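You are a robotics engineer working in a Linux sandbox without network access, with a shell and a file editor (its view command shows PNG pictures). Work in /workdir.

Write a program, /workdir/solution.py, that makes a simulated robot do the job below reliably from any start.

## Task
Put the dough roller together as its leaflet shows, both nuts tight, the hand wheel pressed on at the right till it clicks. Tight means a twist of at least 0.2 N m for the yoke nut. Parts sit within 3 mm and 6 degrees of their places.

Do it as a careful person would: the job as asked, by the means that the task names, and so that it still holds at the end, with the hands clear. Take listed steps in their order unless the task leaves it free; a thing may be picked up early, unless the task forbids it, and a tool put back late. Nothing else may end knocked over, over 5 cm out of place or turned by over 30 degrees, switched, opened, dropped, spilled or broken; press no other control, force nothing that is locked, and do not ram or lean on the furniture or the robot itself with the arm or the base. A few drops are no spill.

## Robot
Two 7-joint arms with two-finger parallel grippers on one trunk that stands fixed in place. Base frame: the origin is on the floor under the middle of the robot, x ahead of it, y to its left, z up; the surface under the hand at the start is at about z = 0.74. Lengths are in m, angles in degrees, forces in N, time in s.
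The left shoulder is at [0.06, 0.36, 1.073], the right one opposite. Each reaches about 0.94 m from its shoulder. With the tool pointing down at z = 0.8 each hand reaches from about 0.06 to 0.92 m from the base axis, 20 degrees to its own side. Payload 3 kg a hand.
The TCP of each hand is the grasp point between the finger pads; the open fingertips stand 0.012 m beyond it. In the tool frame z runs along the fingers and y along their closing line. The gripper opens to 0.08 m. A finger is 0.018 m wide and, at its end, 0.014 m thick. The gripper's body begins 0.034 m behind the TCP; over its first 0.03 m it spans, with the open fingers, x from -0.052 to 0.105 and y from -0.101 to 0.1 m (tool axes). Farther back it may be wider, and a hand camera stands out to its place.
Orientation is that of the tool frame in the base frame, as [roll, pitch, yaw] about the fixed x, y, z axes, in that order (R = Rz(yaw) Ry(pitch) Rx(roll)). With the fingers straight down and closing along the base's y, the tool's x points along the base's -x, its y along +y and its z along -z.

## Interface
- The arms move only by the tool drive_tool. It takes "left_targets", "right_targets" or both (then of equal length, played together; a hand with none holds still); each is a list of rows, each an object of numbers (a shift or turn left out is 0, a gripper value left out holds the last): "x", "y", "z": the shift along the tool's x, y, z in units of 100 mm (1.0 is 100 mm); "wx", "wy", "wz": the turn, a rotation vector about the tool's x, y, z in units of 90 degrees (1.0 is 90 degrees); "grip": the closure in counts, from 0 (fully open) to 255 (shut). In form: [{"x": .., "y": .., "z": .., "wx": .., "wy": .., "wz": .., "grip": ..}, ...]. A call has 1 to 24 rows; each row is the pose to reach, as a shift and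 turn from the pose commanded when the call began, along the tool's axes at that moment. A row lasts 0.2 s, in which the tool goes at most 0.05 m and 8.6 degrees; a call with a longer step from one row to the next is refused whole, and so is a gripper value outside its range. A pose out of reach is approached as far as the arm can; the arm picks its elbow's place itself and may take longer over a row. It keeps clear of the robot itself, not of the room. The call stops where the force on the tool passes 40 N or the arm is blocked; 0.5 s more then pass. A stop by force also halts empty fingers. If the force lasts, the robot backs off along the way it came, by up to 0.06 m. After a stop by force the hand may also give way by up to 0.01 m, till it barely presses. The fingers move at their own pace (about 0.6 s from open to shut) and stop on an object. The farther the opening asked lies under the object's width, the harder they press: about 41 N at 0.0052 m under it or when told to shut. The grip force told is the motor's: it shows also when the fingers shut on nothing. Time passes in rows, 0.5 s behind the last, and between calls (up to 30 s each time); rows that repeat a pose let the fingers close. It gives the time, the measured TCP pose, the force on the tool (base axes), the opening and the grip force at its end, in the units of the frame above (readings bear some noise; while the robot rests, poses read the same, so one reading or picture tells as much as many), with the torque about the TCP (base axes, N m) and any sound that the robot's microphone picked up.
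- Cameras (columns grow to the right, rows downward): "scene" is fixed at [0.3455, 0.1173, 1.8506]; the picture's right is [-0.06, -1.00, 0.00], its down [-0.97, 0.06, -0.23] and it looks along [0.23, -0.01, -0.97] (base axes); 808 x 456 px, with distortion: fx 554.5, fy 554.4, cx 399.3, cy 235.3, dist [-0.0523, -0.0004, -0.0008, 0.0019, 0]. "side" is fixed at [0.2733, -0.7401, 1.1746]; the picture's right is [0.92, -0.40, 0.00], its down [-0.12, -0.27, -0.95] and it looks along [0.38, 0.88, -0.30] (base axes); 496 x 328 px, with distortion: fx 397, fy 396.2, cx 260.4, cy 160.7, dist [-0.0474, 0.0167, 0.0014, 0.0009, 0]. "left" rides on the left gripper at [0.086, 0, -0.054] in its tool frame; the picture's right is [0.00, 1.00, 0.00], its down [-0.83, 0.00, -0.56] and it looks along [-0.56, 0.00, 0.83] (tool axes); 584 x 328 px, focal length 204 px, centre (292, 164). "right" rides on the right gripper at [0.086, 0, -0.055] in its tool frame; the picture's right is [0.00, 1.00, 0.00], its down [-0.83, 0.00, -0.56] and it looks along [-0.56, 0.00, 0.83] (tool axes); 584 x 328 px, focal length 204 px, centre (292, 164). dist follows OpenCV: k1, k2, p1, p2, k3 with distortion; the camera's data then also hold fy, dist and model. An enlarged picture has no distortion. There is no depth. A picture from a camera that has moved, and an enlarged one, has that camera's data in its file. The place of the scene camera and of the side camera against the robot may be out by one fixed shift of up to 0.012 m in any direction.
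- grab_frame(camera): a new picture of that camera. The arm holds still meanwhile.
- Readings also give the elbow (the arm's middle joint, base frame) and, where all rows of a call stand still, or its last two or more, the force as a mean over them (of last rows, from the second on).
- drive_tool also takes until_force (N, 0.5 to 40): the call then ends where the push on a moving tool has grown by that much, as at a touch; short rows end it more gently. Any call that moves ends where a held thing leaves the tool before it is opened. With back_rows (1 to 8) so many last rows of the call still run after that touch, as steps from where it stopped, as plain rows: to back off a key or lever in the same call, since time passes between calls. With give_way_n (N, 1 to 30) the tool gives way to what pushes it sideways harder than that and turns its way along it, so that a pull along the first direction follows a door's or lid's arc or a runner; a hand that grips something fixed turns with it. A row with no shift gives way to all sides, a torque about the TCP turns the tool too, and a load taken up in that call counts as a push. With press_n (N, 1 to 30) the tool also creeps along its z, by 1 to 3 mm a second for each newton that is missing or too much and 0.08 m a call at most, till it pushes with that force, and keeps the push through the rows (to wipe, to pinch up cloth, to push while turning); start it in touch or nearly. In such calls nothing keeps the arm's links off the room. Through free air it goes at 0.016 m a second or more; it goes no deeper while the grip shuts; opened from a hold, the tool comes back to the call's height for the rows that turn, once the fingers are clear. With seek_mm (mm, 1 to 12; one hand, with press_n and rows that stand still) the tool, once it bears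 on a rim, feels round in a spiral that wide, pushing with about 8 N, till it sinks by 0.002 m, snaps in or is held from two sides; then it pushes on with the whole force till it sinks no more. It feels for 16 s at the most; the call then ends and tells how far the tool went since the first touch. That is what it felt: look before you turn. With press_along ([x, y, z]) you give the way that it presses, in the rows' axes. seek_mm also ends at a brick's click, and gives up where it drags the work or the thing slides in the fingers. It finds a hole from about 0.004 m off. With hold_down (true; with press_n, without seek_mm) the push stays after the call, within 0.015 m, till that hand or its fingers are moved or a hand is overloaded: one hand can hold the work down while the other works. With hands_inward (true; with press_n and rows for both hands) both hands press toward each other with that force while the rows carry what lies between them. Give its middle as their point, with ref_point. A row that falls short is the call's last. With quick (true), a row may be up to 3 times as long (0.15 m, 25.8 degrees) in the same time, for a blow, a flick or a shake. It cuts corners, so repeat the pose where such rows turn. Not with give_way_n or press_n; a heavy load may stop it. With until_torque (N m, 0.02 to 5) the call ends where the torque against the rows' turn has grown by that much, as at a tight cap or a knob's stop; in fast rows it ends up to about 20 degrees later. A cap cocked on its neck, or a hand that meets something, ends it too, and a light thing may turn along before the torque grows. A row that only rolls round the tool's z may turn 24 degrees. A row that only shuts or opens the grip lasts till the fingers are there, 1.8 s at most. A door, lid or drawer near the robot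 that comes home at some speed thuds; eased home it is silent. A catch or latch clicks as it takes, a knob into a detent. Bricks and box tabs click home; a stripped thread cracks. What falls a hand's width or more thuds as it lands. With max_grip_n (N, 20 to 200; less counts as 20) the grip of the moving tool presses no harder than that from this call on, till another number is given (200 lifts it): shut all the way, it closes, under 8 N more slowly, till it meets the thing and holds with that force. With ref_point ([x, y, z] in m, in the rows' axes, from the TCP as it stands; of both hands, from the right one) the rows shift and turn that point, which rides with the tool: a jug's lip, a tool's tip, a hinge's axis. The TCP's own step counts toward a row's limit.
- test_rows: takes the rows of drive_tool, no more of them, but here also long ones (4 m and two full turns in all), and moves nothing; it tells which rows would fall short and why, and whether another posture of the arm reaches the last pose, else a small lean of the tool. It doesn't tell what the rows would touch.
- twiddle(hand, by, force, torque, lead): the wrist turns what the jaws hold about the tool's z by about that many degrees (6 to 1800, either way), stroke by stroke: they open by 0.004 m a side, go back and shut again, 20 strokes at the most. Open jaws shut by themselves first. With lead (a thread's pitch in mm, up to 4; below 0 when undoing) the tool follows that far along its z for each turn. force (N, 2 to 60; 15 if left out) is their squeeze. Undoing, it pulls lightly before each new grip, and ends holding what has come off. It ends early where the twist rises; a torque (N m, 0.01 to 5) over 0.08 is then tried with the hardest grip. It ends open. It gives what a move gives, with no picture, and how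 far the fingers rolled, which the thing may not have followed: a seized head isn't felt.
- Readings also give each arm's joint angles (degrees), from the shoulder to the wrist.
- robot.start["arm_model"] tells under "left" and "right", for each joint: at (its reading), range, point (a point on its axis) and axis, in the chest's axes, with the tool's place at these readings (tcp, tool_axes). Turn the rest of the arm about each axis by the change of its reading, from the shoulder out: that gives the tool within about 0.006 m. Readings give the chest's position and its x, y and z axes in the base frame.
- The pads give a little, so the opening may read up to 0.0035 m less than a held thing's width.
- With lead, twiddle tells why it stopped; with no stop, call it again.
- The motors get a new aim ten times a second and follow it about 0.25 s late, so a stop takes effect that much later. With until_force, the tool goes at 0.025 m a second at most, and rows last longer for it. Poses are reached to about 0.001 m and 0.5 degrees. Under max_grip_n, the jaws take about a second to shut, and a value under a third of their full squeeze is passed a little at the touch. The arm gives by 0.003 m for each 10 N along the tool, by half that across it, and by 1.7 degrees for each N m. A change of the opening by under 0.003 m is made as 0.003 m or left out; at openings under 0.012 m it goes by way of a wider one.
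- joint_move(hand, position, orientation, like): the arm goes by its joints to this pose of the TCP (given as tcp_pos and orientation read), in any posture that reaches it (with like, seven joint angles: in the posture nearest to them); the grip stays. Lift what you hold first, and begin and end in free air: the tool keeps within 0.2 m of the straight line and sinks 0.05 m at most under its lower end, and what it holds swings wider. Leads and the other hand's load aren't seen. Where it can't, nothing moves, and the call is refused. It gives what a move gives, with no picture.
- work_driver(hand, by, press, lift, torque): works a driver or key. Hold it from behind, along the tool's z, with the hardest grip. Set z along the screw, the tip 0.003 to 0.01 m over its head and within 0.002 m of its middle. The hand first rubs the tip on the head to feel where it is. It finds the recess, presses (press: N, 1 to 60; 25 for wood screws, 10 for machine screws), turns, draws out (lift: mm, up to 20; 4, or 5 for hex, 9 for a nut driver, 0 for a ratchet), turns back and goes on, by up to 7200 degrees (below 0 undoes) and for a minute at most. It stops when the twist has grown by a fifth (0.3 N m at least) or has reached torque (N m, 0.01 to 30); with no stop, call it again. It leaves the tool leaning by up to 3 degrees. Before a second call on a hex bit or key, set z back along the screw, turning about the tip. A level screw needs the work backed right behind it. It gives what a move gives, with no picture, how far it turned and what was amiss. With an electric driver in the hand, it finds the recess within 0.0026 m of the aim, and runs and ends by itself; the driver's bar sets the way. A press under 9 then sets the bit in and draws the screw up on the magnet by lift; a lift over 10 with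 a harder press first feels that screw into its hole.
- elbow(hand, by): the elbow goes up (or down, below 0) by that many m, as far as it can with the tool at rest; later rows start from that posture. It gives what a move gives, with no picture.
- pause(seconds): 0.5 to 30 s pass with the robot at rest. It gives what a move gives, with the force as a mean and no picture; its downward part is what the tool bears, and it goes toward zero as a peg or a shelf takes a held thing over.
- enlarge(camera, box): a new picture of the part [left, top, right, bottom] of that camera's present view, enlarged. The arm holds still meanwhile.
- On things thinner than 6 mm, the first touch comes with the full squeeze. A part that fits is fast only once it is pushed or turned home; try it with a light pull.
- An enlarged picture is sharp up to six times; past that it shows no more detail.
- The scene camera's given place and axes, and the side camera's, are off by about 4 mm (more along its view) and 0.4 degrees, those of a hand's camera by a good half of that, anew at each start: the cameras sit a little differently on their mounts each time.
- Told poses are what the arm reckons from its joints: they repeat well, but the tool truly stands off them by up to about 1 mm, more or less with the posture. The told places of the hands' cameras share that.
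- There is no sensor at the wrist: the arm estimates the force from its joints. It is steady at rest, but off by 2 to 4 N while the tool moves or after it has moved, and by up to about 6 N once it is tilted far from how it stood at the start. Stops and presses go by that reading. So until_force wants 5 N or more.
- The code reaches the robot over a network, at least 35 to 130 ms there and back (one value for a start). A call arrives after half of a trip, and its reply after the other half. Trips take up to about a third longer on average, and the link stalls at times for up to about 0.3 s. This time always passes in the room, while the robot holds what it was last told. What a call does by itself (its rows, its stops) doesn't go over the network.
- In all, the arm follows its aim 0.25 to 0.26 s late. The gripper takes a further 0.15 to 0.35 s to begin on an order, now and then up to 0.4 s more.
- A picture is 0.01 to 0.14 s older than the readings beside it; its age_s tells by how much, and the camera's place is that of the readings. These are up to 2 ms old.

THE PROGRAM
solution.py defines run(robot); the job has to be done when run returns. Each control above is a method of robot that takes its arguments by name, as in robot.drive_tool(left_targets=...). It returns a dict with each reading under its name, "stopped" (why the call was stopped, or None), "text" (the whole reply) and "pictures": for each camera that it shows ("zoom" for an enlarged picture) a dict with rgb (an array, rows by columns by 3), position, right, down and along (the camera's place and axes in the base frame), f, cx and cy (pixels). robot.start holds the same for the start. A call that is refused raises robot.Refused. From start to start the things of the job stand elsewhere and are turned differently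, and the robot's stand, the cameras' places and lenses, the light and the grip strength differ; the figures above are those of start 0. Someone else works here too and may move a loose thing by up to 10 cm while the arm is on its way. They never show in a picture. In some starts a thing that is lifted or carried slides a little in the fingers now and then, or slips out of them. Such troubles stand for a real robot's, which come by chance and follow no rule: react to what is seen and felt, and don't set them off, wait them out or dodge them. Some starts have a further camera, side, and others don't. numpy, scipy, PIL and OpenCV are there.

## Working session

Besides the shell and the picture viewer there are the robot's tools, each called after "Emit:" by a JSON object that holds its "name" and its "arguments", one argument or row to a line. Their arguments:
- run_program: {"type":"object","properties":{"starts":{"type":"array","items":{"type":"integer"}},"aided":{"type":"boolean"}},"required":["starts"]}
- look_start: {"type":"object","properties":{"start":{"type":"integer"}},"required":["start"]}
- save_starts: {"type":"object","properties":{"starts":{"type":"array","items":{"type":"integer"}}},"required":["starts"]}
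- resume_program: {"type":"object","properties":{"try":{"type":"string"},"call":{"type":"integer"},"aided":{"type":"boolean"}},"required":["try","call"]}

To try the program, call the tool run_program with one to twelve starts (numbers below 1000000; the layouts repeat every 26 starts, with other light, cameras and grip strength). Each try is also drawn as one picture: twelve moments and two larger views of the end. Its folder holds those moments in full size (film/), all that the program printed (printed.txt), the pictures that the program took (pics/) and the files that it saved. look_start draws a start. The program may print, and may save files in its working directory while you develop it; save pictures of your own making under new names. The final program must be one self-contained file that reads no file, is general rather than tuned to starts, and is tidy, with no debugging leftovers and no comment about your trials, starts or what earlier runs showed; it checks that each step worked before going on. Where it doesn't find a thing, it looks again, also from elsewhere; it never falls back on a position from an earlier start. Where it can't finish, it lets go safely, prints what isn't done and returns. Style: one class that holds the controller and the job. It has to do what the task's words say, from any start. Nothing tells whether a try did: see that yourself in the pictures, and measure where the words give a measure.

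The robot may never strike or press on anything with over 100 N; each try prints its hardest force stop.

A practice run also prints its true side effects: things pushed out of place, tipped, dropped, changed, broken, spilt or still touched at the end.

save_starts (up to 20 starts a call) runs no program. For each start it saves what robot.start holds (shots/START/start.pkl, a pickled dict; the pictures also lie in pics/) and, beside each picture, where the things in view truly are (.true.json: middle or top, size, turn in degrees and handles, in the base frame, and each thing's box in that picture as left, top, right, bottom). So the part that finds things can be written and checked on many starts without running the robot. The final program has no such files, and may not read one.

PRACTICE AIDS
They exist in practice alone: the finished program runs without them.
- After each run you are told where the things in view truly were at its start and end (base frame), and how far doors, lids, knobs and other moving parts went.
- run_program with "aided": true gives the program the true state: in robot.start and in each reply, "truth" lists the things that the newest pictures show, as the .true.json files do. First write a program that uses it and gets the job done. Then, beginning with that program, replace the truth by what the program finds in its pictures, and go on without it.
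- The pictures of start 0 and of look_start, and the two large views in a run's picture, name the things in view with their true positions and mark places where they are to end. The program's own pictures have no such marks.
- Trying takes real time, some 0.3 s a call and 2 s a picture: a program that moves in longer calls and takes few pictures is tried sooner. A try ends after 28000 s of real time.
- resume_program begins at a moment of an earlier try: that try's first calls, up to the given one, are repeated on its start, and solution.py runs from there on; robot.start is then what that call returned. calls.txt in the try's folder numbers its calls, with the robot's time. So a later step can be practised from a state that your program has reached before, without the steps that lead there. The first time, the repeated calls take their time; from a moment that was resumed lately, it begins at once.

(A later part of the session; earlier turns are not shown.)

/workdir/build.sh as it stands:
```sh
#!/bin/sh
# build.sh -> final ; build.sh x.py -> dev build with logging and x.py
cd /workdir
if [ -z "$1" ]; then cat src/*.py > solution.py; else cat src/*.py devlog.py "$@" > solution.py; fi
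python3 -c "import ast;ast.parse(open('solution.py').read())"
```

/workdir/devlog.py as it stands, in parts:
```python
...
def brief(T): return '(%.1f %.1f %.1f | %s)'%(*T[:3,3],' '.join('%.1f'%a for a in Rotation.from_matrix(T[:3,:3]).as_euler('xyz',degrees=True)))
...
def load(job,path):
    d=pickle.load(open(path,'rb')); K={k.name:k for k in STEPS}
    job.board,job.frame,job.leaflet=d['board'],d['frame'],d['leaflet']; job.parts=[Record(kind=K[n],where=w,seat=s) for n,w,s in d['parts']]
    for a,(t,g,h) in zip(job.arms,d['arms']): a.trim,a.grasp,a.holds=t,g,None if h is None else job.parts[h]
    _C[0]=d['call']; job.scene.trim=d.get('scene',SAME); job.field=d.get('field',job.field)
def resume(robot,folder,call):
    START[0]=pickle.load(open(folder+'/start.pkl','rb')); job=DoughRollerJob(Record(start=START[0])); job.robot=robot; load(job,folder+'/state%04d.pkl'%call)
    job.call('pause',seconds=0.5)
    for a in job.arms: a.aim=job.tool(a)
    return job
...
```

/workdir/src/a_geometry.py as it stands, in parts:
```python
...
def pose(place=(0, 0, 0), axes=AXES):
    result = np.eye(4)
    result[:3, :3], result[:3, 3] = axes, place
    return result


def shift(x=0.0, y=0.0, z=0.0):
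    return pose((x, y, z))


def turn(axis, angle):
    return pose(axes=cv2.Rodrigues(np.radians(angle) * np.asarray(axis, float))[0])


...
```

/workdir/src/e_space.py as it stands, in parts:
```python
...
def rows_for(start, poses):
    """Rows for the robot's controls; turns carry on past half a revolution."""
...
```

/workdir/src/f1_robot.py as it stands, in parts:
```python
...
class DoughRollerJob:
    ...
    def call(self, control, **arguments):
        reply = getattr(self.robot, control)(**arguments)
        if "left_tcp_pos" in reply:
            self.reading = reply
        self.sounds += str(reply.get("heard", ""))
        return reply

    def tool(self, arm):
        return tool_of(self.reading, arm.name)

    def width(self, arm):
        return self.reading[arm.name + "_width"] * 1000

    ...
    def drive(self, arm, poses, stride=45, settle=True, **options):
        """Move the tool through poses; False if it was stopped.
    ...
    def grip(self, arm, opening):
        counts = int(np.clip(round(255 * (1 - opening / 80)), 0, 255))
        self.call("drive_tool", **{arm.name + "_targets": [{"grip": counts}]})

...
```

```bash
cd /workdir; export OMP_NUM_THREADS=1; awk '/> plan #504/,/> sight #53[0-9]/' runs/025_start9/log.txt | cut -c1-200 | head -46; awk '/> plan_held #591/,/> review #595/' runs/025_start9/log.txt | cut -c1-200;  awk '/> plan #430/,/> review #461/' runs/025_start10/log.txt | cut -c1-200 | head -48
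```

```text
> plan #504 t1618 [<chute (763.3 314.4 757.4 | 0.4 1.0 59.1)>]
< plan <move chute left cost 0.5 lift 0.0 w 14/30 grasp (-52.0 -16.0 9.3 | 180.0 0.0 90.0) to S(0.0 48.0 84.7 | 0.0 0.0 180.0)> cpu 0.2
   . 508  (586.1 5.2 915.4 | -179.6 0.1 134.5) F [1.9, -1.1, -1.3] T [0.03, 0.24, 0.23] w 30.4
> locate #509 t1623 left <chute (763.3 314.4 757.4 | 0.4 1.0 59.1)>
   fit268 p510 chute 0.77/181 (764.4 316.2 759.3 | 0.2 0.4 59.0) d [ 2.06 -0.1   1.88 -0.27 -0.6  -0.05] n4
   fit269 p510 chute 0.78/185 (764.3 316.1 759.4 | 0.0 0.3 59.0) d [-0.08  0.09  0.14 -0.13 -0.09 -0.01] n2
   rec270 p510 chute 0.78/186 (764.4 316.1 759.2 | -0.1 0.1 59.1)
> take #510 t1623
   . 512 9 (750.7 263.5 768.8 | -179.9 -0.1 149.1) F [0.9, -0.5, -1.4] T [0.01, 0.06, 0.16] w 30.4
   feel left 0.7 [-0.36  0.55  0.17] wrist err [1. 3. 0.] [-3.  4.  1.] bend 53 str 618 Q left [5.0, 50.3, 3.5, 88.7, -4.0, 41.2, -20.7]
   . 513  (750.8 263.7 767.7 | -179.9 -0.1 149.1) F [0.9, -0.3, -1.6] T [-0.02, 0.06, 0.13] w 13.4
   . 514 16 (750.7 263.8 796.4 | -179.8 -0.1 149.1) F [3.2, 0.2, -2.8] T [-0.1, 0.24, 0.01] w 13.4
   feel left 1.3 [0.   0.14 1.3 ] wrist err [1. 4. 1.] [-3.  4.  1.] bend 55 str 614 Q left [4.7, 47.1, 3.7, 89.8, -3.8, 43.3, -20.8]
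> insert #514 t1630
 > sight #516 t1634
    fit271 p517 chute 0.65/130 (700.9 -37.9 900.2 | -0.0 -0.2 44.8) d [ 0.1  -0.17 -0.6   0.13 -0.28  0.12] n1
    fit272 p517 chute 0.65/130 (701.0 -38.0 900.1 | -0.1 -0.3 44.8) d [ 0.15 -0.29 -0.72  0.09 -0.38  0.2 ] n36
    fit273 p517 frame 0.66/153 (667.4 -3.5 752.1 | 0.0 -0.1 -135.2) d [0.06 0.17 0.23 0.   0.03 0.15] n1
    fit274 p517 frame 0.65/152 (667.4 -3.5 752.1 | 0.0 -0.1 -135.2) d [ 0.07  0.19  0.22 -0.    0.03  0.17] n1
 < sight True cpu 1.0
   . 519 9 (675.7 -84.6 862.1 | 179.9 0.0 134.7) F [2.0, -0.1, 0.5] T [-0.04, 0.13, 0.23] w 13.4
   feel left 1.3 [ 0.68 -0.37  1.03] wrist err [5. 4. 0.] [-1.  9.  0.] bend 71 str 671 Q left [29.3, 53.0, 9.9, 68.9, -9.3, 58.8, -5.2]
 > sight #519 t1637
    fit275 p520 chute 0.60/108 (702.1 -37.2 853.5 | -0.0 -0.3 45.0) d [ 0.02 -0.01  0.12 -0.09 -0.14  0.22] n1
    fit276 p520 chute 0.60/108 (702.1 -37.2 853.5 | -0.0 -0.3 45.0) d [ 0.01  0.    0.13 -0.09 -0.13  0.22] n36
    fit277 p520 frame 0.09/1 (667.4 -3.3 752.1 | 0.0 -0.1 -135.4) d [-0.18 -0.12 -0.03  0.    0.01 -0.25] n1
    fit278 p520 frame 0.53/32 (668.8 -6.1 752.1 | 0.1 -0.1 -138.4) d [ 0.8   2.86 -0.    0.01  0.   -3.27] n1
 < sight True cpu 0.8
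   ! 523 drive_tool left stopped in row 5 (left hand): the force on the tool changed by as much as was asked; the commanded pose now li 
   . 523 9 (672.2 -87.5 856.6 | -179.7 0.1 131.3) F [2.5, 0.2, -0.7] T [-0.18, 0.27, 0.22] w 13.4
   feel left 6.5 [ 0.53 -0.35 -6.48] wrist err [ 5.  4. -0.] [-2.  9.  0.] bend 70 str 670 Q left [29.0, 53.3, 10.7, 69.4, -9.7, 58.2, -8.2]
   . 525 9 (670.8 -87.5 862.5 | -179.7 0.1 131.3) F [1.7, -1.0, -1.5] T [0.05, 0.18, 0.22] w 13.4
   feel left 1.0 [-0.52  0.57  0.62] wrist err [5. 5. 0.] [-1. 10.  0.] bend 70 str 669 Q left [28.9, 52.5, 10.8, 69.9, -9.6, 58.4, -8.2]
 > sight #525 t1642
    fit279 p526 chute 0.60/102 (700.1 -41.7 853.6 | -0.1 -0.1 41.6) d [ 0.21  0.01  0.11  0.03 -0.18  0.04] n1
    fit280 p526 chute 0.60/102 (700.1 -41.6 853.6 | -0.1 -0.1 41.6) d [ 0.21  0.01  0.11  0.03 -0.17  0.04] n36
    fit281 p526 frame 0.03/-1 (669.1 -5.6 752.1 | 0.1 -0.1 -138.6) d [-0.56 -0.22 -0.01  0.    0.   -0.14] n1
    fit282 p526 frame 0.02/2 (670.5 -6.1 752.1 | 0.1 -0.1 -137.4) d [-1.25  1.12  0.01  0.   -0.    1.  ] n1
 < sight True cpu 0.8
   . 529 9 (671.3 -88.0 856.7 | -179.8 0.1 131.3) F [0.4, -0.7, 6.8] T [0.0, 0.41, 0.19] w 13.4
   feel left 6.5 [-0.28 -0.17 -6.51] wrist err [6. 5. 0.] [-0. 10.  0.] bend 70 str 670 Q left [29.0, 53.2, 10.6, 69.5, -9.7, 58.0, -8.1]
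   . 531 9 (672.1 -87.9 862.9 | -179.2 -0.2 131.3) F [-1.2, 2.8, -2.2] T [-0.33, -0.21, 0.01] w 13.4
   feel left 0.8 [ 0.37 -0.63  0.29] wrist err [5. 5. 0.] [-1. 10.  0.] bend 71 str 672 Q left [28.8, 53.1, 10.9, 68.7, -9.3, 59.3, -8.5]
 > sight #531 t1647
> plan_held #591 t1692 <move chute left cost 0.5 lift 0.0 w 14/30 grasp (-52.0 -16.0 9.3 | 180.0 0.0 90.0) to S(0.0 48.0 84.7 | 0.0 0.0 180.0)> 0
< plan_held <move chute left cost 0.5 lift 0.0 w 14/30 grasp (-52.0 -16.0 9.3 | 180.0 0.0 90.0) to (764.3 316.1 759.4 | 0.0 0.3 59.0)> cpu 0.6
> set_down #591 t1692
   ! 595 drive_tool left stopped in row 14 (left hand): the force on the tool changed by as much as was asked; the commanded pose now l 
   . 595 7 (751.1 262.9 781.7 | -179.5 -0.2 149.1) F [2.2, 0.1, -3.5] T [-0.01, 0.23, 0.07] w 13.4
   feel left 15.7 [ -0.1   -0.66 -15.66] wrist err [-1. -3.  0.] [ 2. -3.  0.] bend 55 str 617 Q left [10.2, 48.9, -2.6, 89.0, 3.5, 42.5, -25.1]
< set_down FAILED cpu 0.1
> review #595 t1707
> plan #430 t836 [<nut (453.1 -183.1 758.2 | 0.1 -0.1 -0.0)>]
< plan <move nut left cost 0.0 lift 0.0 w 28/44 grasp (0.0 0.0 8.0 | 180.0 0.0 80.0) to S(-75.0 19.2 129.6 | 0.0 0.0 60.0)> cpu 0.2
   . 434  (628.5 -70.5 961.4 | -179.9 0.0 -31.9) F [0.7, 1.1, -1.2] T [-0.19, 0.02, -0.13] w 42.1
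> locate #435 t842 left <nut (453.1 -183.1 758.2 | 0.1 -0.1 -0.0)>
   fit294 p436 nut 0.53/44 (453.8 -181.6 758.2 | 0.1 -0.1 -0.0) d [ 0.74  1.46  0.02  0.   -0.    0.  ] n4
   fit295 p436 nut 0.53/44 (453.8 -181.6 758.3 | 0.1 -0.1 -0.0) d [ 0.01  0.05  0.06  0.01 -0.    0.  ] n1
   rec296 p436 nut 0.54/44 (453.8 -181.6 758.3 | 0.1 -0.1 -0.0)
> take #436 t842
   . 438 9 (453.8 -181.7 766.7 | 179.8 -0.1 80.1) F [0.0, 0.6, 1.4] T [-0.03, -0.07, -0.08] w 42.1
   feel left 0.4 [-0.09 -0.06 -0.4 ] wrist err [19.  7.  0.] [ 7. 27.  0.] bend 49 str 590 Q left [38.1, 48.2, 17.4, 96.3, -21.2, 38.7, -33.2]
   . 439  (453.7 -181.6 766.5 | 179.8 -0.1 80.0) F [-0.1, 0.7, 1.4] T [-0.04, -0.07, -0.08] w 26.5
   . 440 16 (454.0 -181.2 796.0 | 179.8 -0.1 80.1) F [0.0, 1.7, -1.5] T [-0.15, -0.08, -0.18] w 26.5
   feel left 0.7 [0.5  0.07 0.5 ] wrist err [18.  7.  1.] [ 7. 26.  1.] bend 51 str 585 Q left [37.2, 44.7, 18.5, 97.6, -20.3, 40.9, -33.8]
> insert #440 t850
 > sight #442 t853
    fit297 p443 nut 0.39/25 (736.8 33.4 898.8 | -0.4 0.1 -75.3) d [ 0.41 -0.16  0.4  -0.28  0.17  0.  ] n1
    fit298 p443 nut 0.41/26 (737.3 33.4 899.1 | -0.2 -0.0 -75.3) d [ 0.55  0.31  0.73 -0.12  0.07 -0.  ] n36
    fit299 p443 frame 0.51/279 (669.1 -3.8 751.3 | 0.0 -0.1 -135.3) d [-0.5  -0.4  -0.74  0.03  0.05  0.06] n1
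    fit300 p443 frame 0.51/279 (669.1 -3.8 751.3 | 0.0 -0.1 -135.3) d [-0.52 -0.4  -0.73  0.02  0.05  0.06] n1
 < sight True cpu 0.9
   . 445 9 (736.4 35.2 904.5 | 179.8 0.1 4.3) F [0.6, -0.5, 0.9] T [0.08, 0.05, 0.0] w 26.5
   feel left 0.9 [-0.23 -0.73 -0.46] wrist err [13. 14. -0.] [-6. 26. -0.] bend 73 str 663 Q left [5.4, 51.4, 30.3, 71.5, -25.8, 63.8, -138.2]
 > sight #445 t855
    fit301 p446 nut 0.40/25 (736.5 34.4 896.9 | -0.4 0.2 -75.7) d [ 0.4  -0.01  0.17 -0.02  0.12 -0.  ] n1
    fit302 p446 nut 0.39/25 (736.4 34.4 896.9 | -0.3 -0.6 -75.7) d [ 0.35 -0.1   0.17  0.1  -0.65 -0.04] n36
    fit303 p446 frame 0.52/268 (668.8 -4.3 751.4 | 0.1 -0.1 -135.3) d [0.58 0.17 0.07 0.04 0.02 0.06] n1
    fit304 p446 frame 0.52/268 (668.8 -4.4 751.4 | 0.1 -0.1 -135.3) d [0.59 0.17 0.06 0.04 0.02 0.06] n1
 < sight True cpu 0.9
   ! 449 drive_tool left stopped in row 5 (left hand): the force on the tool changed by as much as was asked; the commanded pose now li 
   . 449 9 (736.4 35.7 895.2 | 179.5 -0.6 4.8) F [4.1, -0.2, -2.0] T [-0.11, -0.01, 0.02] w 26.2
   feel left 4.3 [ 0.52 -0.74 -4.23] wrist err [13. 14.  1.] [-6. 26.  0.] bend 70 str 660 Q left [5.3, 51.4, 29.9, 72.9, -26.2, 61.6, -137.3]
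> screw #449 t859
   ! 450 twiddle left the grip shut on nothing heard: thud, thud / fingers rolled: 60.0 / strokes: 1
   . 450  (733.6 38.1 896.9 | 179.9 0.4 124.8) F [0.7, 0.7, 1.2] T [-0.05, 0.09, 0.04] w 0.0
< screw FAILED cpu 0.0
> check_seat #451 t880
   fit305 p452 frame 0.55/53 (666.9 -3.5 751.0 | 0.0 -0.1 -135.3) d [ 0.81 -1.98 -0.44 -0.03 -0.04 -0.01] n1
   fit306 p452 frame 0.56/58 (667.0 -2.3 752.1 | 0.1 -0.0 -135.1) d [-0.14 -2.76  0.66  0.    0.03  0.16] n1
   fit307 p452 nut 0.07/-23 (733.4 34.1 881.3 | 0.2 0.1 -75.3) d [ 1.53 -0.76  0.85  0.27  0.17 -0.01] n6
   fit308 p455 frame 0.64/64 (667.0 -3.1 751.2 | 0.0 -0.1 -135.5) d [-0.37 -0.18  0.22 -0.01 -0.02 -0.2 ] n1
   fit309 p455 frame 0.64/65 (667.1 -2.8 751.2 | 0.0 -0.1 -135.7) d [-0.63 -0.32  0.2  -0.01 -0.01 -0.43] n1
   fit310 p455 nut 0.07/-19 (733.5 36.1 880.3 | 0.3 -0.1 -75.5) d [-0.3  -0.52 -0.36  0.34  0.01  0.  ] n6
   fit311 p458 frame 0.60/186 (668.0 -2.3 750.8 | -0.1 -0.1 -135.4) d [-1.23  0.09 -0.35 -0.12  0.03  0.06] n1
   fit312 p458 frame 0.59/186 (668.0 -2.3 750.9 | -0.1 -0.1 -135.4) d [-1.28  0.08 -0.31 -0.12  0.03  0.07] n1
   fit313 p458 nut 0.05/-27 (736.7 36.6 891.7 | -0.3 -0.2 -75.4) d [ 0.4   1.48 11.46 -0.2  -0.25 -0.  ] n6
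   fit314 p461 frame 0.55/157 (669.8 -4.1 751.8 | -0.1 -0.0 -135.3) d [-0.03  2.57  0.97  0.04  0.04  0.11] n1
   fit315 p461 frame 0.55/158 (669.9 -4.1 751.9 | -0.1 -0.0 -135.3) d [-0.1   2.61  1.09  0.06  0.05  0.12] n1
   fit316 p461 nut 0.15/-19 (737.6 35.7 881.0 | -0.5 -0.0 -75.3) d [-0.52  0.99 -0.31 -0.4  -0.08 -0.  ] n6
```

```bash
cd /workdir; for s in 9 0 1; do echo "== $s"; grep -B2 -A22 "> screw" runs/025_start$s/log.txt | grep -A1 "twiddle\|> screw\|until\| 9 (" | grep -v "^--\|feel left\|fit[0-9]" | sed 's/twiddle \(left\|right\)  *//g; s/fingers rolled//g; s/the twist at the wrist rose to the torque asked for/TIGHT/; s/drive_tool.*//' | cut -c1-130 | paste -sd' ' | sed 's/  */ /g; s/ ! /\n! /g; s/> screw/\n> screw/g' | cut -c1-150; done
```

```text
== 9
 . 420 9 (627.7 -70.7 895.9 | 179.7 0.8 -155.2) F [1.6, 0.4, 1.3] T [-0.15, 0.19, 0.21] w 26.3 
> screw #420 t573
! 421 : 1170.0 / strokes: 7 . 421 (628.4 -69.8 892.9 | -179.3 -0.1 -65.3) F [0.4, -0.5, -1.1] T [-0.14, 0.11, 0.15] w 41.3
! 422 : 900.0 / strokes: 6 . 422 (628.7 -69.9 891.3 | -179.6 -0.7 -65.3) F [1.2, -1.0, -0.2] T [0.11, 0.18, 0.14] w 41.3
! 423 : 900.0 / strokes: 6 . 423 (627.8 -70.4 891.7 | -179.8 -0.6 -65.6) F [2.1, -0.1, 0.0] T [0.01, 0.18, 0.1] w 41.0
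! 424 : 900.0 / strokes: 6 . 424 (628.5 -70.5 893.7 | -180.0 -0.9 -65.0) F [1.7, 1.0, -2.4] T [-0.11, 0.15, 0.07] w 41.9
! 425 TIGHT : 587.0 / strokes: 6 . 425 (628.2 -69.5 895.5 | 179.8 0.2 64.4) F [2.2, 0.2, -1.8] T [-0.12, 0.08, 0.15] w 41.9 . 462 9 (734.6 35.7 896.8 
> screw #462 t950
! 463 : 1100.0 / strokes: 7 . 463 (734.2 35.7 894.3 | -179.5 0.2 -55.3) F [1.7, -1.9, -0.3] T [0.15, 0.11, 0.06] w 42.0
! 464 : 900.0 / strokes: 6 . 464 (734.3 35.6 892.4 | -179.6 -0.4 -55.8) F [0.7, 0.0, -0.7] T [-0.04, 0.06, 0.16] w 41.7
! 465 : 900.0 / strokes: 6 . 465 (734.5 35.2 892.9 | -179.8 -0.9 -55.6) F [1.0, 0.2, -1.2] T [-0.07, 0.04, 0.2] w 41.3
! 466 : 720.0 / strokes: 5 . 466 (734.8 35.4 893.6 | 180.0 -0.9 -55.9) F [1.3, -0.6, -0.2] T [0.06, 0.18, 0.02] w 41.3
! 467 : 720.0 / strokes: 5 . 467 (734.7 35.3 894.8 | 180.0 -0.5 -56.4) F [1.0, -0.1, -1.3] T [-0.07, 0.08, 0.04] w 41.4
! 468 : 720.0 / strokes: 5 . 468 (734.7 35.3 896.4 | 179.8 -0.5 -56.9) F [1.7, -1.0, -0.2] T [0.05, 0.1, 0.12] w 41.3
! 469 : 600.0 / strokes: 6 . 469 (734.6 35.5 896.7 | 179.5 -0.2 -57.7) F [2.5, 0.9, -1.3] T [-0.16, 0.15, 0.01] w 41.3
! 470 : 711.0 / strokes: 6 . 470 (734.4 36.2 896.9 | 179.5 -0.2 -47.8) F [0.6, 1.3, -1.1] T [-0.19, -0.04, 0.25] w 40.7
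! 471 TIGHT : 829.0 / strokes: 7 . 471 (734.3 35.3 896.9 | 180.0 0.2 21.4) F [2.2, -1.3, -0.7] T [-0.04, 0.14, 0.21] w 42.0 . 478 9 (736.0 37.1 891.4 
> screw #478 t1547
! 479 TIGHT : 417.0 / strokes: 5 . 479 (734.5 35.7 893.2 | -179.7 1.1 83.3) F [1.9, -1.5, -0.6] T [0.06, 0.15, 0.11] w 41.1 . 489 9 (294.9 -168.5 767.
== 0
 . 292 9 (616.1 98.1 896.6 | 179.8 0.0 -139.3) F [0.0, 0.7, 1.3] T [-0.02, 0.01, -0.04] w 26.6 
> screw #292 t399
! 293 : 1030.0 / strokes: 7 . 293 (616.1 97.8 893.7 | 179.4 -0.8 90.7) F [0.1, 0.6, 0.7] T [-0.03, 0.0, -0.09] w 41.8
! 294 : 890.0 / strokes: 6 . 294 (616.0 96.9 890.6 | 178.9 -0.4 100.5) F [0.2, -0.3, 0.7] T [0.11, -0.03, -0.1] w 41.8
! 295 TIGHT : 264.0 / strokes: 4 . 295 (616.1 97.6 889.4 | 179.8 1.3 -165.9) F [0.1, 0.0, 0.6] T [0.05, -0.03, -0.01] w 42.0 . 308 9 (658.2 -85.5 767.
> screw #320 t604
! 321 : 980.0 / strokes: 6 . 321 (732.6 1.8 895.3 | 179.8 0.4 -59.6) F [0.3, 0.4, 1.1] T [-0.01, 0.03, 0.06] w 41.2
! 322 : 890.0 / strokes: 6 . 322 (733.2 1.3 892.6 | -179.2 0.8 -50.0) F [0.4, 0.3, 0.9] T [0.12, 0.13, 0.06] w 41.2
! 323 : 900.0 / strokes: 6 . 323 (732.3 2.1 893.2 | -179.6 0.3 -50.1) F [0.0, 0.1, 0.1] T [0.09, -0.02, 0.05] w 41.2
! 324 : 543.0 / strokes: 7 . 324 (732.3 1.7 893.7 | 179.9 -0.2 -173.8) F [-0.6, 0.5, -0.1] T [0.03, 0.02, 0.05] w 41.2
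! 325 TIGHT : 824.0 / strokes: 8 . 325 (731.8 1.8 895.5 | 180.0 -0.5 141.5) F [0.8, 1.1, 0.8] T [-0.07, 0.16, 0.1] w 41.2
== 1
 . 292 9 (629.4 -69.7 896.4 | 180.0 -0.8 -155.0) F [1.3, -0.4, -0.8] T [-0.14, -0.01, 0.0] w 26.3 
> screw #292 t393
! 293 : 1170.0 / strokes: 7 . 293 (628.3 -70.2 892.5 | 179.3 -0.1 -65.0) F [0.4, 1.1, 0.0] T [-0.27, -0.15, 0.14] w 41.3
! 294 : 900.0 / strokes: 6 . 294 (628.2 -70.1 890.6 | 179.4 -0.1 -65.0) F [0.3, 1.1, 1.6] T [-0.25, -0.13, 0.05] w 41.3
! 295 : 543.0 / strokes: 7 . 295 (627.4 -69.9 891.4 | -179.7 -0.7 171.2) F [1.8, 2.1, 0.8] T [-0.46, -0.09, 0.06] w 41.3
! 296 : 758.0 / strokes: 8 . 296 (627.7 -70.0 892.1 | 179.9 -0.7 -167.7) F [1.3, 1.2, 1.5] T [-0.39, 0.11, 0.15] w 41.3
! 297 TIGHT : 758.0 / strokes: 9 . 297 (627.2 -69.9 892.5 | 179.9 -0.5 -176.0) F [0.4, 0.9, 1.2] T [-0.12, -0.08, 0.05] w 41.6 . 320 9 (736.0 35.9 897
> screw #320 t780
! 321 : 1160.0 / strokes: 7 . 321 (734.1 35.6 894.7 | -179.8 0.2 -56.1) F [0.2, 1.0, -0.3] T [-0.34, -0.08, 0.06] w 41.3
! 322 : 900.0 / strokes: 6 . 322 (734.1 35.5 891.7 | -179.5 -0.4 -56.6) F [-0.3, 1.2, 0.9] T [-0.34, -0.07, 0.19] w 41.1
! 323 TIGHT : 130.0 / strokes: 3 . 323 (734.4 35.5 891.6 | 180.0 -0.7 3.4) F [-1.1, 0.4, 0.9] T [-0.18, -0.17, 0.16] w 41.1 . 334 9 (736.2 259.2 768.4
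```

```bash
cd /workdir; for s in 3 4 5 7; do echo "=== $s"; python3 lg.py 025_start$s | sed 's/twiddle \(left\|right\)  *//g; s/fingers rolled//g; s/the twist at the wrist rose to the torque asked for/TIGHT/' | grep "\*\*\|None\|held\|wheel" | cut -c1-620 ; done
```

```text
=== 3
<move drive roller right cost 2.3 lift 1.0 w 36/46 to S(0.0 0.0 66.7 | -18. #117 L0.43/56 **locate FAILED cpu 1.** **review #123 t163** !233 test_rows left  left hand would fall short: row 23, 24 (row 23: the arm would meet the other arm; short by 0.03 m  **travel FAILED cpu 0.** !234 test_rows left  left hand would fall short: row 21, 22, 23, 24 (row 21: the arm would meet the other arm; short by **travel FAILED cpu 0.** 
None cpu 0.0 #265 **review #265 t322** 
<move nut right cost 2.3 lift 0.0 w 28/44 to S(-75.0 19.2 129.6 | 0.0 0.0 - #484 !494 drive_tool right  right hand out of reach, approached as far as the arm can: row 13 (row 13: the arm would meet th **review #494 t854** 
<move hand wheel right cost 0.8 lift 0.0 w 11/27 to S(101.8 0.0 66.7 | 30.0 #582 L0.52/126 f0.6 f0.9 S0.39/63,F0.42 f0.3 S0.34/38,F0.30 f0.3 f9.4 **press FAILED cpu 0.0** C0.40/85 [  0.19   0.09   0] f0.8 !639 drive_tool right  heard: snap C0.45/95 [ -0.17  -0.2   -0]
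=== 4
<move chute left cost 0.3 lift 0.0 w 14/30 to S(0.0 48.0 84.7 | 0.0 0.0 180 #422 L0.84/204 f0.6 f0.5 S0.65/136,F0.63 f0.5 S0.60/110,F0.12 f6.8 f0.4 S0.60/116,F0.00 f6.4 f1.0 S0.60/114,F0.00 f6.2 f0.5 S0.60/116,F0.02 f6.7 f0.8 S0.60/116,F0.00 f6.4 f0.7 S0.60/119,F0.00 f6.5 f0.4 S0.60/112,F0.00 f6.6 f0.2 S0.60/112,F0.00 f6.6 f0.6 S0.60/115,F0.00 f6.9 f0.7 S0.60/114,F0.00 f6.8 **insert FAILED cpu 10** **review #496 t1055** 
held <move chute left cost 0.3 lift 0.0 w 14/30 to (402.2 -62.2 758.7 | 0.2 #509 f1.6 L0.82/199 
<move chute left cost 0.3 lift 0.0 w 14/30 to S(0.0 48.0 84.7 | 0.0 0.0 180 #516 L0.85/205 f0.4 f0.3 S0.63/131,F0.65 f0.3 S0.60/111,F0.20 f6.8 f0.9 S0.60/111,F0.00 f6.5 f1.3 S0.60/117,F0.00 f6.8 f0.7 S0.60/111,F0.01 f6.5 f0.9 S0.60/118,F0.00 f6.0 f0.7 S0.60/112,F0.00 f6.4 f0.8 S0.60/117,F0.01 f6.7 f0.2 S0.60/112,F0.00 f6.4 f1.2 S0.60/116,F0.00 f6.5 f1.1 S0.60/111,F0.01 f6.4 **insert FAILED cpu 9.** **review #590 t1154** 
held <move chute left cost 0.3 lift 0.0 w 14/30 to S(0.0 48.0 84.7 | 0.0 0. #604 S0.68/140,F0.66 f1.2 S0.60/110,F0.01 f0.8 f1.4 C0.83/146 [-0.25 -0.26  0.26] 
<move hand wheel right cost 1.3 lift 0.0 w 11/27 to S(101.8 0.0 66.7 | 30.0 #618 L0.57/138 f0.5 f0.6 S0.43/96,F0.57 f0.4 S0.46/90,F0.37 f0.7 f1.5 !650 drive_tool right  heard: snap C0.49/122 [-0.02 -0.06 -0.02]
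=== 5
<move spacer right cost 3.0 lift 0.0 w 24/40 to S(75.0 0.0 85.0 | 0.0 0.0 1 #130 L0.64/84 f0.4 f0.4 !143 test_rows right  right hand would fall short: row 8, 9, 10 (row 8: the arm would meet the other arm; short by 0.01 **travel FAILED cpu 0.** **insert FAILED cpu 0.** **review #143 t174** 
held <move spacer right cost 2.8 lift 0.0 w 24/40 to S(75.0 0.0 85.0 | 0.0  #164 !168 drive_tool right  right hand out of reach, approached as far as the arm can: row 8 (row 8: the arm would meet the  **insert FAILED cpu 0.** **review #168 t206** 
held <move spacer right cost 0.6 lift 0.0 w 24/40 to (519.1 200.1 772.2 | 0 #189 f5.2 L0.56/79 
<move nut left cost 0.1 lift 0.0 w 28/44 to S(-75.0 19.2 129.6 | 0.0 0.0 60 #340 L0.51/41 f0.7 **take FAILED cpu 0.0** **review #353 t940** **locate FAILED cpu 0.** 
<move hand wheel left cost 0.2 lift 0.0 w 11/27 to S(101.8 0.0 66.7 | -15.0 #440 L0.53/117 f0.7 f0.8 S0.29/41|0.48/114,F0.57 f0.6 S0.53/115,F0.53 f0.6 f0.9 !466 drive_tool left  heard: snap C0.50/72 [-0.3  -0.    0.15]
=== 7
<move spacer right cost 2.4 lift 0.0 w 24/40 to S(75.0 0.0 85.0 | 0.0 0.0 1 #156 L0.68/99 **locate FAILED cpu 0.** **review #164 t237** !268 test_rows left  left hand would fall short: row 22, 23, 24 (row 22: the arm would meet the other arm; short by 0.0 **travel FAILED cpu 0.** 
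None cpu 0.0 #294 **review #294 t401** 
<move hand wheel right cost 0.8 lift 0.0 w 11/27 to S(101.8 0.0 66.7 | 0.0  #534 L0.53/131 
<move hand wheel right cost 0.9 lift 0.0 w 11/27 to S(101.8 0.0 66.7 | -15. #542 L0.53/130 f0.4 f0.8 S0.43/91,F0.53 f0.2 S0.44/95,F0.24 f0.4 f1.5 !569 drive_tool right  heard: snap C0.39/106 [-0.09 -0.05 -0.1 ]
```

```bash
cd /workdir; grep -A5 "locate #122" runs/025_start3/log.txt | cut -c1-200;  grep -A5 "locate #163" runs/025_start7/log.txt | cut -c1-200; awk '/> review #123/,/> plan #292/' runs/025_start3/log.txt | grep -v "fit[0-9]" | grep -v "rec[0-9]* p[0-9]* [a-z ]* 0\.[01]" | cut -c1-170 | head -70; grep "would meet" runs/025_start*/log.txt | cut -c1-100 | head -20
```

```text
> locate #122 t163 right <drive roller (835.3 -102.7 770.5 | 0.0 1.1 -134.7)>
   fit065 p123 drive roller 0.43/56 (834.8 -103.5 770.5 | -0.0 1.0 -134.9) d [ 0.92  0.28 -0.   -0.   -0.03 -0.21] n4
   fit066 p123 drive roller 0.43/56 (834.8 -103.6 770.5 | -0.0 1.0 -134.9) d [ 0.01  0.    0.01  0.   -0.02 -0.01] n2
   rec067 p123 drive roller 0.43/56 (834.8 -103.6 770.5 | -0.0 1.0 -134.9)
< locate FAILED cpu 1.1
> review #123 t163
> locate #163 t237 right <spacer (521.9 19.8 770.9 | 0.0 0.2 145.4)>
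   fit088 p164 spacer 0.67/98 (520.5 18.2 770.3 | 0.0 0.2 144.4) d [ 0.28  2.12 -0.53  0.04 -0.06 -0.94] n4
   fit089 p164 spacer 0.68/99 (520.6 18.3 770.1 | 0.1 0.1 144.5) d [ 0.02 -0.15 -0.21  0.05 -0.07  0.03] n1
   rec090 p164 spacer 0.67/99 (520.5 18.3 770.2 | 0.1 0.1 144.5)
< locate FAILED cpu 0.5
> review #164 t237
> review #123 t163
 > find_frame #123 t163
 > locate #127 t170 scene <pressure roller (840.6 -1.1 771.3 | 0.0 0.0 -135.1)>
    rec072 p128 pressure roller 0.45/98 (840.6 -1.2 771.2 | 0.0 0.1 -135.0)
 > locate #128 t170 scene <chute (444.9 -138.4 757.8 | 0.5 -0.6 37.0)>
    rec075 p129 chute 0.74/170 (444.9 -138.1 758.8 | 1.0 -0.9 37.1)
 > locate #129 t170 scene <chute (740.3 102.5 757.6 | 0.3 0.4 38.5)>
    rec078 p130 chute 0.60/148 (740.2 102.4 758.0 | 0.5 0.7 38.4)
 > locate #130 t170 scene <hand wheel (444.0 -467.9 790.9 | -0.0 -0.1 -135.2)>
    rec081 p131 hand wheel 0.49/106 (444.1 -468.0 790.8 | -0.1 -0.1 -135.3)
 > locate #131 t170 scene <yoke (475.0 -367.0 757.1 | -0.2 -0.1 81.5)>
    rec084 p132 yoke 0.63/92 (475.0 -367.0 757.3 | -0.4 -0.3 81.6)
 > locate #132 t170 scene <yoke (299.1 -322.8 757.2 | -0.2 -0.0 115.8)>
    rec087 p133 yoke 0.64/92 (299.2 -322.5 757.3 | -0.3 -0.1 115.8)
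 > locate #133 t170 scene <spacer (570.4 -89.1 769.8 | 0.3 -0.2 107.9)>
    rec090 p134 spacer 0.74/88 (570.4 -89.0 769.9 | 0.4 -0.2 107.9)
 > locate #134 t170 scene <spacer (601.1 52.6 769.8 | 0.2 -0.2 31.5)>
    rec093 p135 spacer 0.75/77 (601.1 52.7 769.9 | 0.4 -0.3 31.5)
 > locate #135 t170 scene <nut (491.4 -184.7 758.4 | 0.1 0.1 0.0)>
    rec096 p136 nut 0.65/62 (491.2 -184.6 758.4 | 0.1 0.1 0.0)
 > locate #136 t170 scene <nut (393.0 -320.9 758.4 | -0.1 0.0 -0.0)>
    rec099 p137 nut 0.59/52 (393.0 -320.9 758.5 | -0.2 0.0 -0.0)
 > find_parts #137 t170
  > search #137 t170
     rec105 p151 drive roller 0.45/95 (835.4 -105.3 769.3 | -0.0 0.1 -135.5)
     rec107 p153 drive roller 0.20/9 (809.0 -162.9 769.4 | 0.0 0.1 44.0)
     rec109 p155 drive roller 0.42/90 (835.5 -105.2 769.4 | -0.0 0.2 -135.5)
  > search #158 t198
  > search #172 t213
  > search #187 t234
     rec137 p193 drive roller 0.29/55 (836.6 -104.7 769.4 | -0.0 0.3 -135.0)
  > search #203 t257
  > search #219 t279
     rec162 p228 drive roller 0.29/2 (590.1 -231.3 783.4 | 0.0 -0.0 136.2)
     ! 233 test_rows left  left hand would fall short: row 23, 24 (row 23: the arm would meet the other arm; short by 0.03 m and 6.0 degrees; no clear posture reaches the
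  < travel FAILED cpu 0.1 left (364.2 -303.1 970.3 | 180.0 0.0 30.0)
     ! 234 test_rows left  left hand would fall short: row 21, 22, 23, 24 (row 21: the arm would meet the other arm; short by 0.019 m and 1.0 degrees; no clear posture re
  < travel FAILED cpu 0.1 left (181.3 -329.5 970.3 | 180.0 0.0 165.0)
  > search #237 t301
  > search #253 t322
> plan #265 t322 []
< plan None cpu 0.0
> review #265 t322
 > find_frame #265 t322
 > locate #268 t337 scene <pressure roller (840.6 -1.2 771.1 | 0.0 0.1 -135.0)>
    rec192 p269 pressure roller 0.46/99 (840.6 -1.2 771.2 | 0.0 0.1 -135.0)
 > locate #269 t337 scene <chute (444.8 -138.5 757.4 | 1.0 -0.8 37.1)>
    rec195 p270 chute 0.74/172 (444.9 -138.0 759.1 | 1.3 -1.0 37.1)
 > locate #270 t337 scene <chute (740.4 102.3 756.8 | 0.5 0.7 38.4)>
    rec198 p271 chute 0.62/152 (740.1 102.4 758.4 | 0.7 1.0 38.4)
 > locate #271 t337 scene <hand wheel (444.0 -468.0 790.8 | -4.0 -0.1 -135.4)>
    rec201 p272 hand wheel 0.53/112 (444.0 -468.0 790.8 | -4.0 -0.1 -135.4)
 > locate #272 t337 scene <yoke (475.0 -367.2 756.9 | -0.4 -0.3 81.6)>
    rec204 p273 yoke 0.64/93 (475.0 -366.9 757.4 | -0.6 -0.4 81.7)
 > locate #273 t337 scene <yoke (299.1 -322.6 757.0 | -0.3 -0.1 115.8)>
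    rec207 p274 yoke 0.65/92 (299.2 -322.4 757.4 | -0.5 -0.2 115.9)
 > locate #274 t337 scene <spacer (570.4 -89.1 769.8 | 0.4 -0.2 107.9)>
    rec210 p275 spacer 0.73/87 (570.4 -89.0 769.9 | 0.4 -0.2 107.9)
 > locate #275 t337 scene <spacer (601.1 52.6 769.8 | 0.4 -0.3 31.5)>
    rec213 p276 spacer 0.75/76 (601.1 52.7 769.9 | 0.4 -0.3 31.5)
 > locate #276 t337 scene <nut (491.2 -184.7 758.3 | 0.1 0.1 0.0)>
    rec216 p277 nut 0.65/62 (491.2 -184.6 758.4 | 0.2 0.1 0.0)
 > locate #277 t337 scene <nut (393.0 -320.9 758.5 | -0.2 0.0 -0.0)>
    rec219 p278 nut 0.58/52 (392.9 -320.9 758.5 | -0.3 0.1 -0.0)
 > find_parts #278 t337
  > search #278 t337
     rec225 p292 drive roller 0.45/94 (835.5 -105.3 769.4 | -0.0 0.2 -135.5)
> plan #292 t337 [<drive roller (835.5 -105.3 769.4 | -0.0 0.2 -135.5)>]
runs/025_start3/log.txt:     ! 233 test_rows left  left hand would fall short: row 23, 24 (row 23: t
runs/025_start3/log.txt:     ! 234 test_rows left  left hand would fall short: row 21, 22, 23, 24 (r
runs/025_start3/log.txt:   ! 487 test_rows right  right hand would fall short: row 9 (row 9: the arm
runs/025_start3/log.txt:   ! 488 test_rows right  right hand would fall short: row 9 (row 9: the arm
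runs/025_start3/log.txt:   ! 489 test_rows right  right hand would fall short: row 8, 9, 10, 11, 12 
runs/025_start3/log.txt:   ! 494 drive_tool right  right hand out of reach, approached as far as the
runs/025_start5/log.txt:    ! 143 test_rows right  right hand would fall short: row 8, 9, 10 (row 8:
runs/025_start5/log.txt:    ! 168 drive_tool right  right hand out of reach, approached as far as th
runs/025_start6/log.txt:   ! 243 test_rows right  right hand would fall short: row 18, 19, 20, 21, 2
runs/025_start6/log.txt:   ! 244 test_rows right  right hand would fall short: row 18, 19, 20, 21, 2
runs/025_start6/log.txt:   ! 245 test_rows right  right hand would fall short: row 21, 22, 23, 24 (r
runs/025_start6/log.txt:   ! 246 test_rows right  right hand would fall short: row 18, 19, 20, 21, 2
runs/025_start6/log.txt:   ! 247 test_rows right  right hand would fall short: row 18, 19, 20, 21, 2
runs/025_start6/log.txt:   ! 248 test_rows right  right hand would fall short: row 18, 19, 20, 21, 2
runs/025_start7/log.txt:     ! 268 test_rows left  left hand would fall short: row 22, 23, 24 (row 2
runs/025_start8/log.txt:    ! 866 test_rows right  right hand would fall short: row 16, 17 (row 16: 
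runs/025_start8/log.txt:    ! 881 test_rows right  right hand would fall short: row 23, 24 (row 23: 
runs/025_start8/log.txt:    ! 894 test_rows right  right hand would fall short: row 23, 24 (row 23: 
runs/025_start8/log.txt:    ! 907 test_rows right  right hand would fall short: row 23, 24 (row 23: 
runs/025_start8/log.txt:    ! 920 test_rows right  right hand would fall short: row 23, 24 (row 23: 
```

```bash
cd /workdir; cat x8.py | head -40; grep -n "truth" x*.py exlib.py | head -8; python3 - <<'E'
import pickle
s=pickle.load(open('runs/025_start10/start.pkl','rb'))
print(s['arm_model']['left']['range'], s['arm_model']['right']['range']); print(s['arm_model']['left']['axis'], s['arm_model']['left']['point'])
for r in '0 1 3 4 5 6 7 8 9 10 11 12'.split():
    s=pickle.load(open(f'runs/025_start{r}/start.pkl','rb')); print(r,s['left_tcp_pos'],s['left_joint angles'],s['right_tcp_pos'],s['right_joint angles'],list(s['pictures']))
E
```

```text
def run(robot):
    job=resume(robot,'/workdir/runs/020_start0',423); arm=job.arms[1]
    item=[p for p in job.parts if p.kind is WHEEL][0]
    print(job.locate(arm,item), brief(inv(job.frame)@item.where))
    job.push_hub(item); print(job.sounds)
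    print(job.locate(arm,item), brief(inv(job.frame)@item.where))
    print(open('log.txt').read())
x1.py:2:def from_truth(job,truth):
x1.py:3:    seen={(t['name'],tuple(t['centre'])):t for t in truth}
x1.py:15:    c=[t for t in r['truth'] if KN.get(t['name']) is item.kind]
x1.py:17:    item.where=shift(*np.array(t['centre'])*1000)@turn(Z,t['yaw']); log('truth update',brief(item.where))
x1.py:26:    from_truth(job,robot.start['truth']); log(len(job.parts))
x5.py:7:    truth=r['truth']+robot.start['truth']
x5.py:8:    from_truth(job,truth)
x5.py:10:    r=job.call('enlarge',camera='scene',box=[0,0,808,456]); out['wide']=r['pictures']['zoom']; out['truth']=truth+r['truth']
[[-164.0, 164.0], [-99.0, 99.0], [-164.0, 164.0], [6.0, 174.0], [-164.0, 164.0], [-33.0, 179.0], [-209.0, 119.0]] [[-164.0, 164.0], [-99.0, 99.0], [-164.0, 164.0], [6.0, 174.0], [-164.0, 164.0], [-33.0, 179.0], [-209.0, 119.0]]
[[0.0, 0.0, -1.0], [0.2562, 0.9666, 0.0], [0.0722, -0.0191, -0.9972], [0.3365, 0.9417, 0.0063], [-0.8789, 0.3117, 0.3611], [0.3342, 0.9425, 0.0001], [0.0005, -0.0003, 1.0]] [[0.06, 0.36, 0.0], [0.06, 0.36, 0.0], [0.0372, 0.3661, 0.3151], [0.1146, 0.3383, 0.3213], [0.48, 0.2082, 0.2596], [0.48, 0.2082, 0.2596], [0.5629, 0.1788, 0.1525]]
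0 [0.5065, 0.3783, 1.1471] [-0.2, -20.1, -1.9, 128.7, -0.7, 71.5, -1.7] [0.6122, -0.1696, 1.1544] [14.6, 3.9, 4.5, 101.4, -0.3, 74.7, 19.1] ['scene', 'right', 'left', 'side']
1 [0.5433, 0.2484, 1.161] [6.5, -11.8, 6.0, 118.4, 1.3, 73.3, 12.0] [0.5545, -0.2241, 1.0746] [10.2, -5.9, 5.0, 124.9, 0.6, 61.1, 14.9] ['scene', 'right', 'left', 'side']
3 [0.5366, 0.0294, 1.0777] [27.2, 5.4, 7.8, 110.8, -0.8, 64.0, 35.3] [0.4885, -0.4657, 1.1515] [-12.7, -21.2, -1.0, 129.0, -0.5, 72.2, -13.5] ['scene', 'right', 'left', 'side']
4 [0.5737, 0.3349, 1.0811] [-0.8, -6.0, 3.5, 124.0, 0.4, 62.1, 2.5] [0.4708, -0.2073, 1.1691] [13.0, -22.2, 6.3, 127.2, 2.5, 74.9, 18.2] ['scene', 'right', 'left', 'side']
5 [0.4074, 0.5586, 1.0969] [-29.0, -27.1, -0.6, 142.2, -0.3, 64.9, -29.4] [0.6211, 0.0377, 1.0792] [31.5, 25.2, 4.9, 82.5, -2.2, 72.4, 36.6] ['scene', 'right', 'left', 'side']
6 [0.4317, 0.5068, 1.1514] [-17.9, -28.8, -3.1, 135.5, -1.5, 73.3, -20.1] [0.5496, 0.0916, 1.1528] [39.2, 20.1, 4.4, 79.5, -1.6, 80.5, 43.6] ['scene', 'right', 'left', 'side']
7 [0.5325, 0.1183, 1.1359] [21.6, -5.3, 5.3, 115.1, 0.5, 70.2, 26.7] [0.5172, -0.2218, 1.1593] [7.7, -15.0, 8.1, 121.7, 2.5, 73.3, 15.1] ['scene', 'right', 'left', 'side']
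8 [0.379, 0.4932, 1.1108] [-22.4, -38.4, -0.3, 148.4, -0.1, 69.9, -22.5] [0.4836, 0.0371, 1.1436] [38.4, 3.5, 5.0, 103.4, -0.4, 73.2, 43.4] ['scene', 'right', 'left', 'side']
9 [0.4955, 0.2592, 1.1443] [5.4, -20.2, 6.8, 129.0, 2.5, 71.1, 10.9] [0.5584, -0.111, 1.114] [21.5, -0.1, 5.1, 112.2, 0.0, 67.9, 26.5] ['scene', 'right', 'left', 'side']
10 [0.5629, 0.1787, 1.1256] [14.8, -4.3, 4.8, 115.4, 0.4, 68.9, 19.5] [0.5445, -0.3113, 1.0627] [1.5, -9.8, 4.0, 131.0, 0.9, 58.7, 5.1] ['scene', 'right', 'left', 'side']
11 [0.5955, 0.2326, 1.0731] [8.6, 0.4, 4.8, 117.7, -0.1, 61.9, 13.4] [0.573, -0.1572, 1.1485] [16.6, -1.8, 4.9, 109.1, 0.2, 72.7, 21.4] ['scene', 'right', 'left', 'side']
12 [0.3795, 0.4283, 1.1143] [-9.8, -42.3, -1.9, 150.4, -1.4, 72.0, -10.8] [0.4838, 0.0308, 1.1342] [37.7, 2.9, 5.0, 105.6, -0.3, 71.6, 42.8] ['scene', 'right', 'left', 'side']
```

```bash
cd /workdir; cat > x9.py <<'E'
def run(robot):
    job=resume(robot,'/workdir/runs/025_start10',430); arm=job.arms[0]; n=arm.name
    def show(tag,r=None,truth=False):
        r=job.reading; t=''
        if truth:
            q=job.call('enlarge',camera='left',box=[0,0,584,328])
            t=[(x['centre'],x.get('yaw')) for x in q.get('truth',[]) if x['name']=='yoke nut' and x['centre'][0]>0.7]
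        print('%-8s t%.0f'%(tag,r['time']),brief(job.tool(arm)),'F',r[n+'_wrist_force'],'T',r[n+'_torque'],'w%.1f'%job.width(arm),'q7',r[n+'_joint angles'][6],r.get('stopped') or '',r.get('heard') or '',t)
    show('start',truth=True)
    q7=lambda: job.reading[n+'_joint angles'][6]
    def roll(by,step,**o):
        k=int(np.ceil(abs(by)/step)); ok=True
        poses=[arm.aim@turn(Z,by*(i+1)/k) for i in range(k)]
        while poses:
            b,poses=poses[:20],poses[20:]
            r=job.call('drive_tool',left_targets=rows_for(arm.aim,b),**o)
            if r['stopped']: arm.aim=job.tool(arm); return False
            arm.aim=b[-1]
        return True
    centre=job.tool(arm)[:3,3].copy()
    for k in range(3):
        roll(-(100-q7())/(3-k),12); show('back')
    job.drive(arm,[shift(z=-1)@arm.aim],settle=False); show('press',truth=True)
    for k in range(3):
        roll((q7()+195)/(3-k),12); show('fwd',truth=True)
    a=arm.aim
    job.drive(arm,[shift(z=3.5)@a],settle=False); show('pull',truth=True)
    job.drive(arm,[a],settle=False); show('down')
    for k in range(12):
        job.grip(arm,40)
        roll(-(100-q7()),23); 
        arm.aim=pose(arm.aim[:3,3],arm.aim[:3,:3]); job.drive(arm,[shift(z=-0.8)@arm.aim],settle=False); show('open')
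        job.grip(arm,0); show('shut')
        ok=roll(q7()+195,12,until_torque=0.35); show('stroke',truth=True)
        if not ok: break
    for k in range(3):
        roll(20,4,until_torque=0.35); show('more',truth=True)
    job.grip(arm,40); show('open',truth=True)
E
./build.sh x9.py
```

```text
(no output)
```

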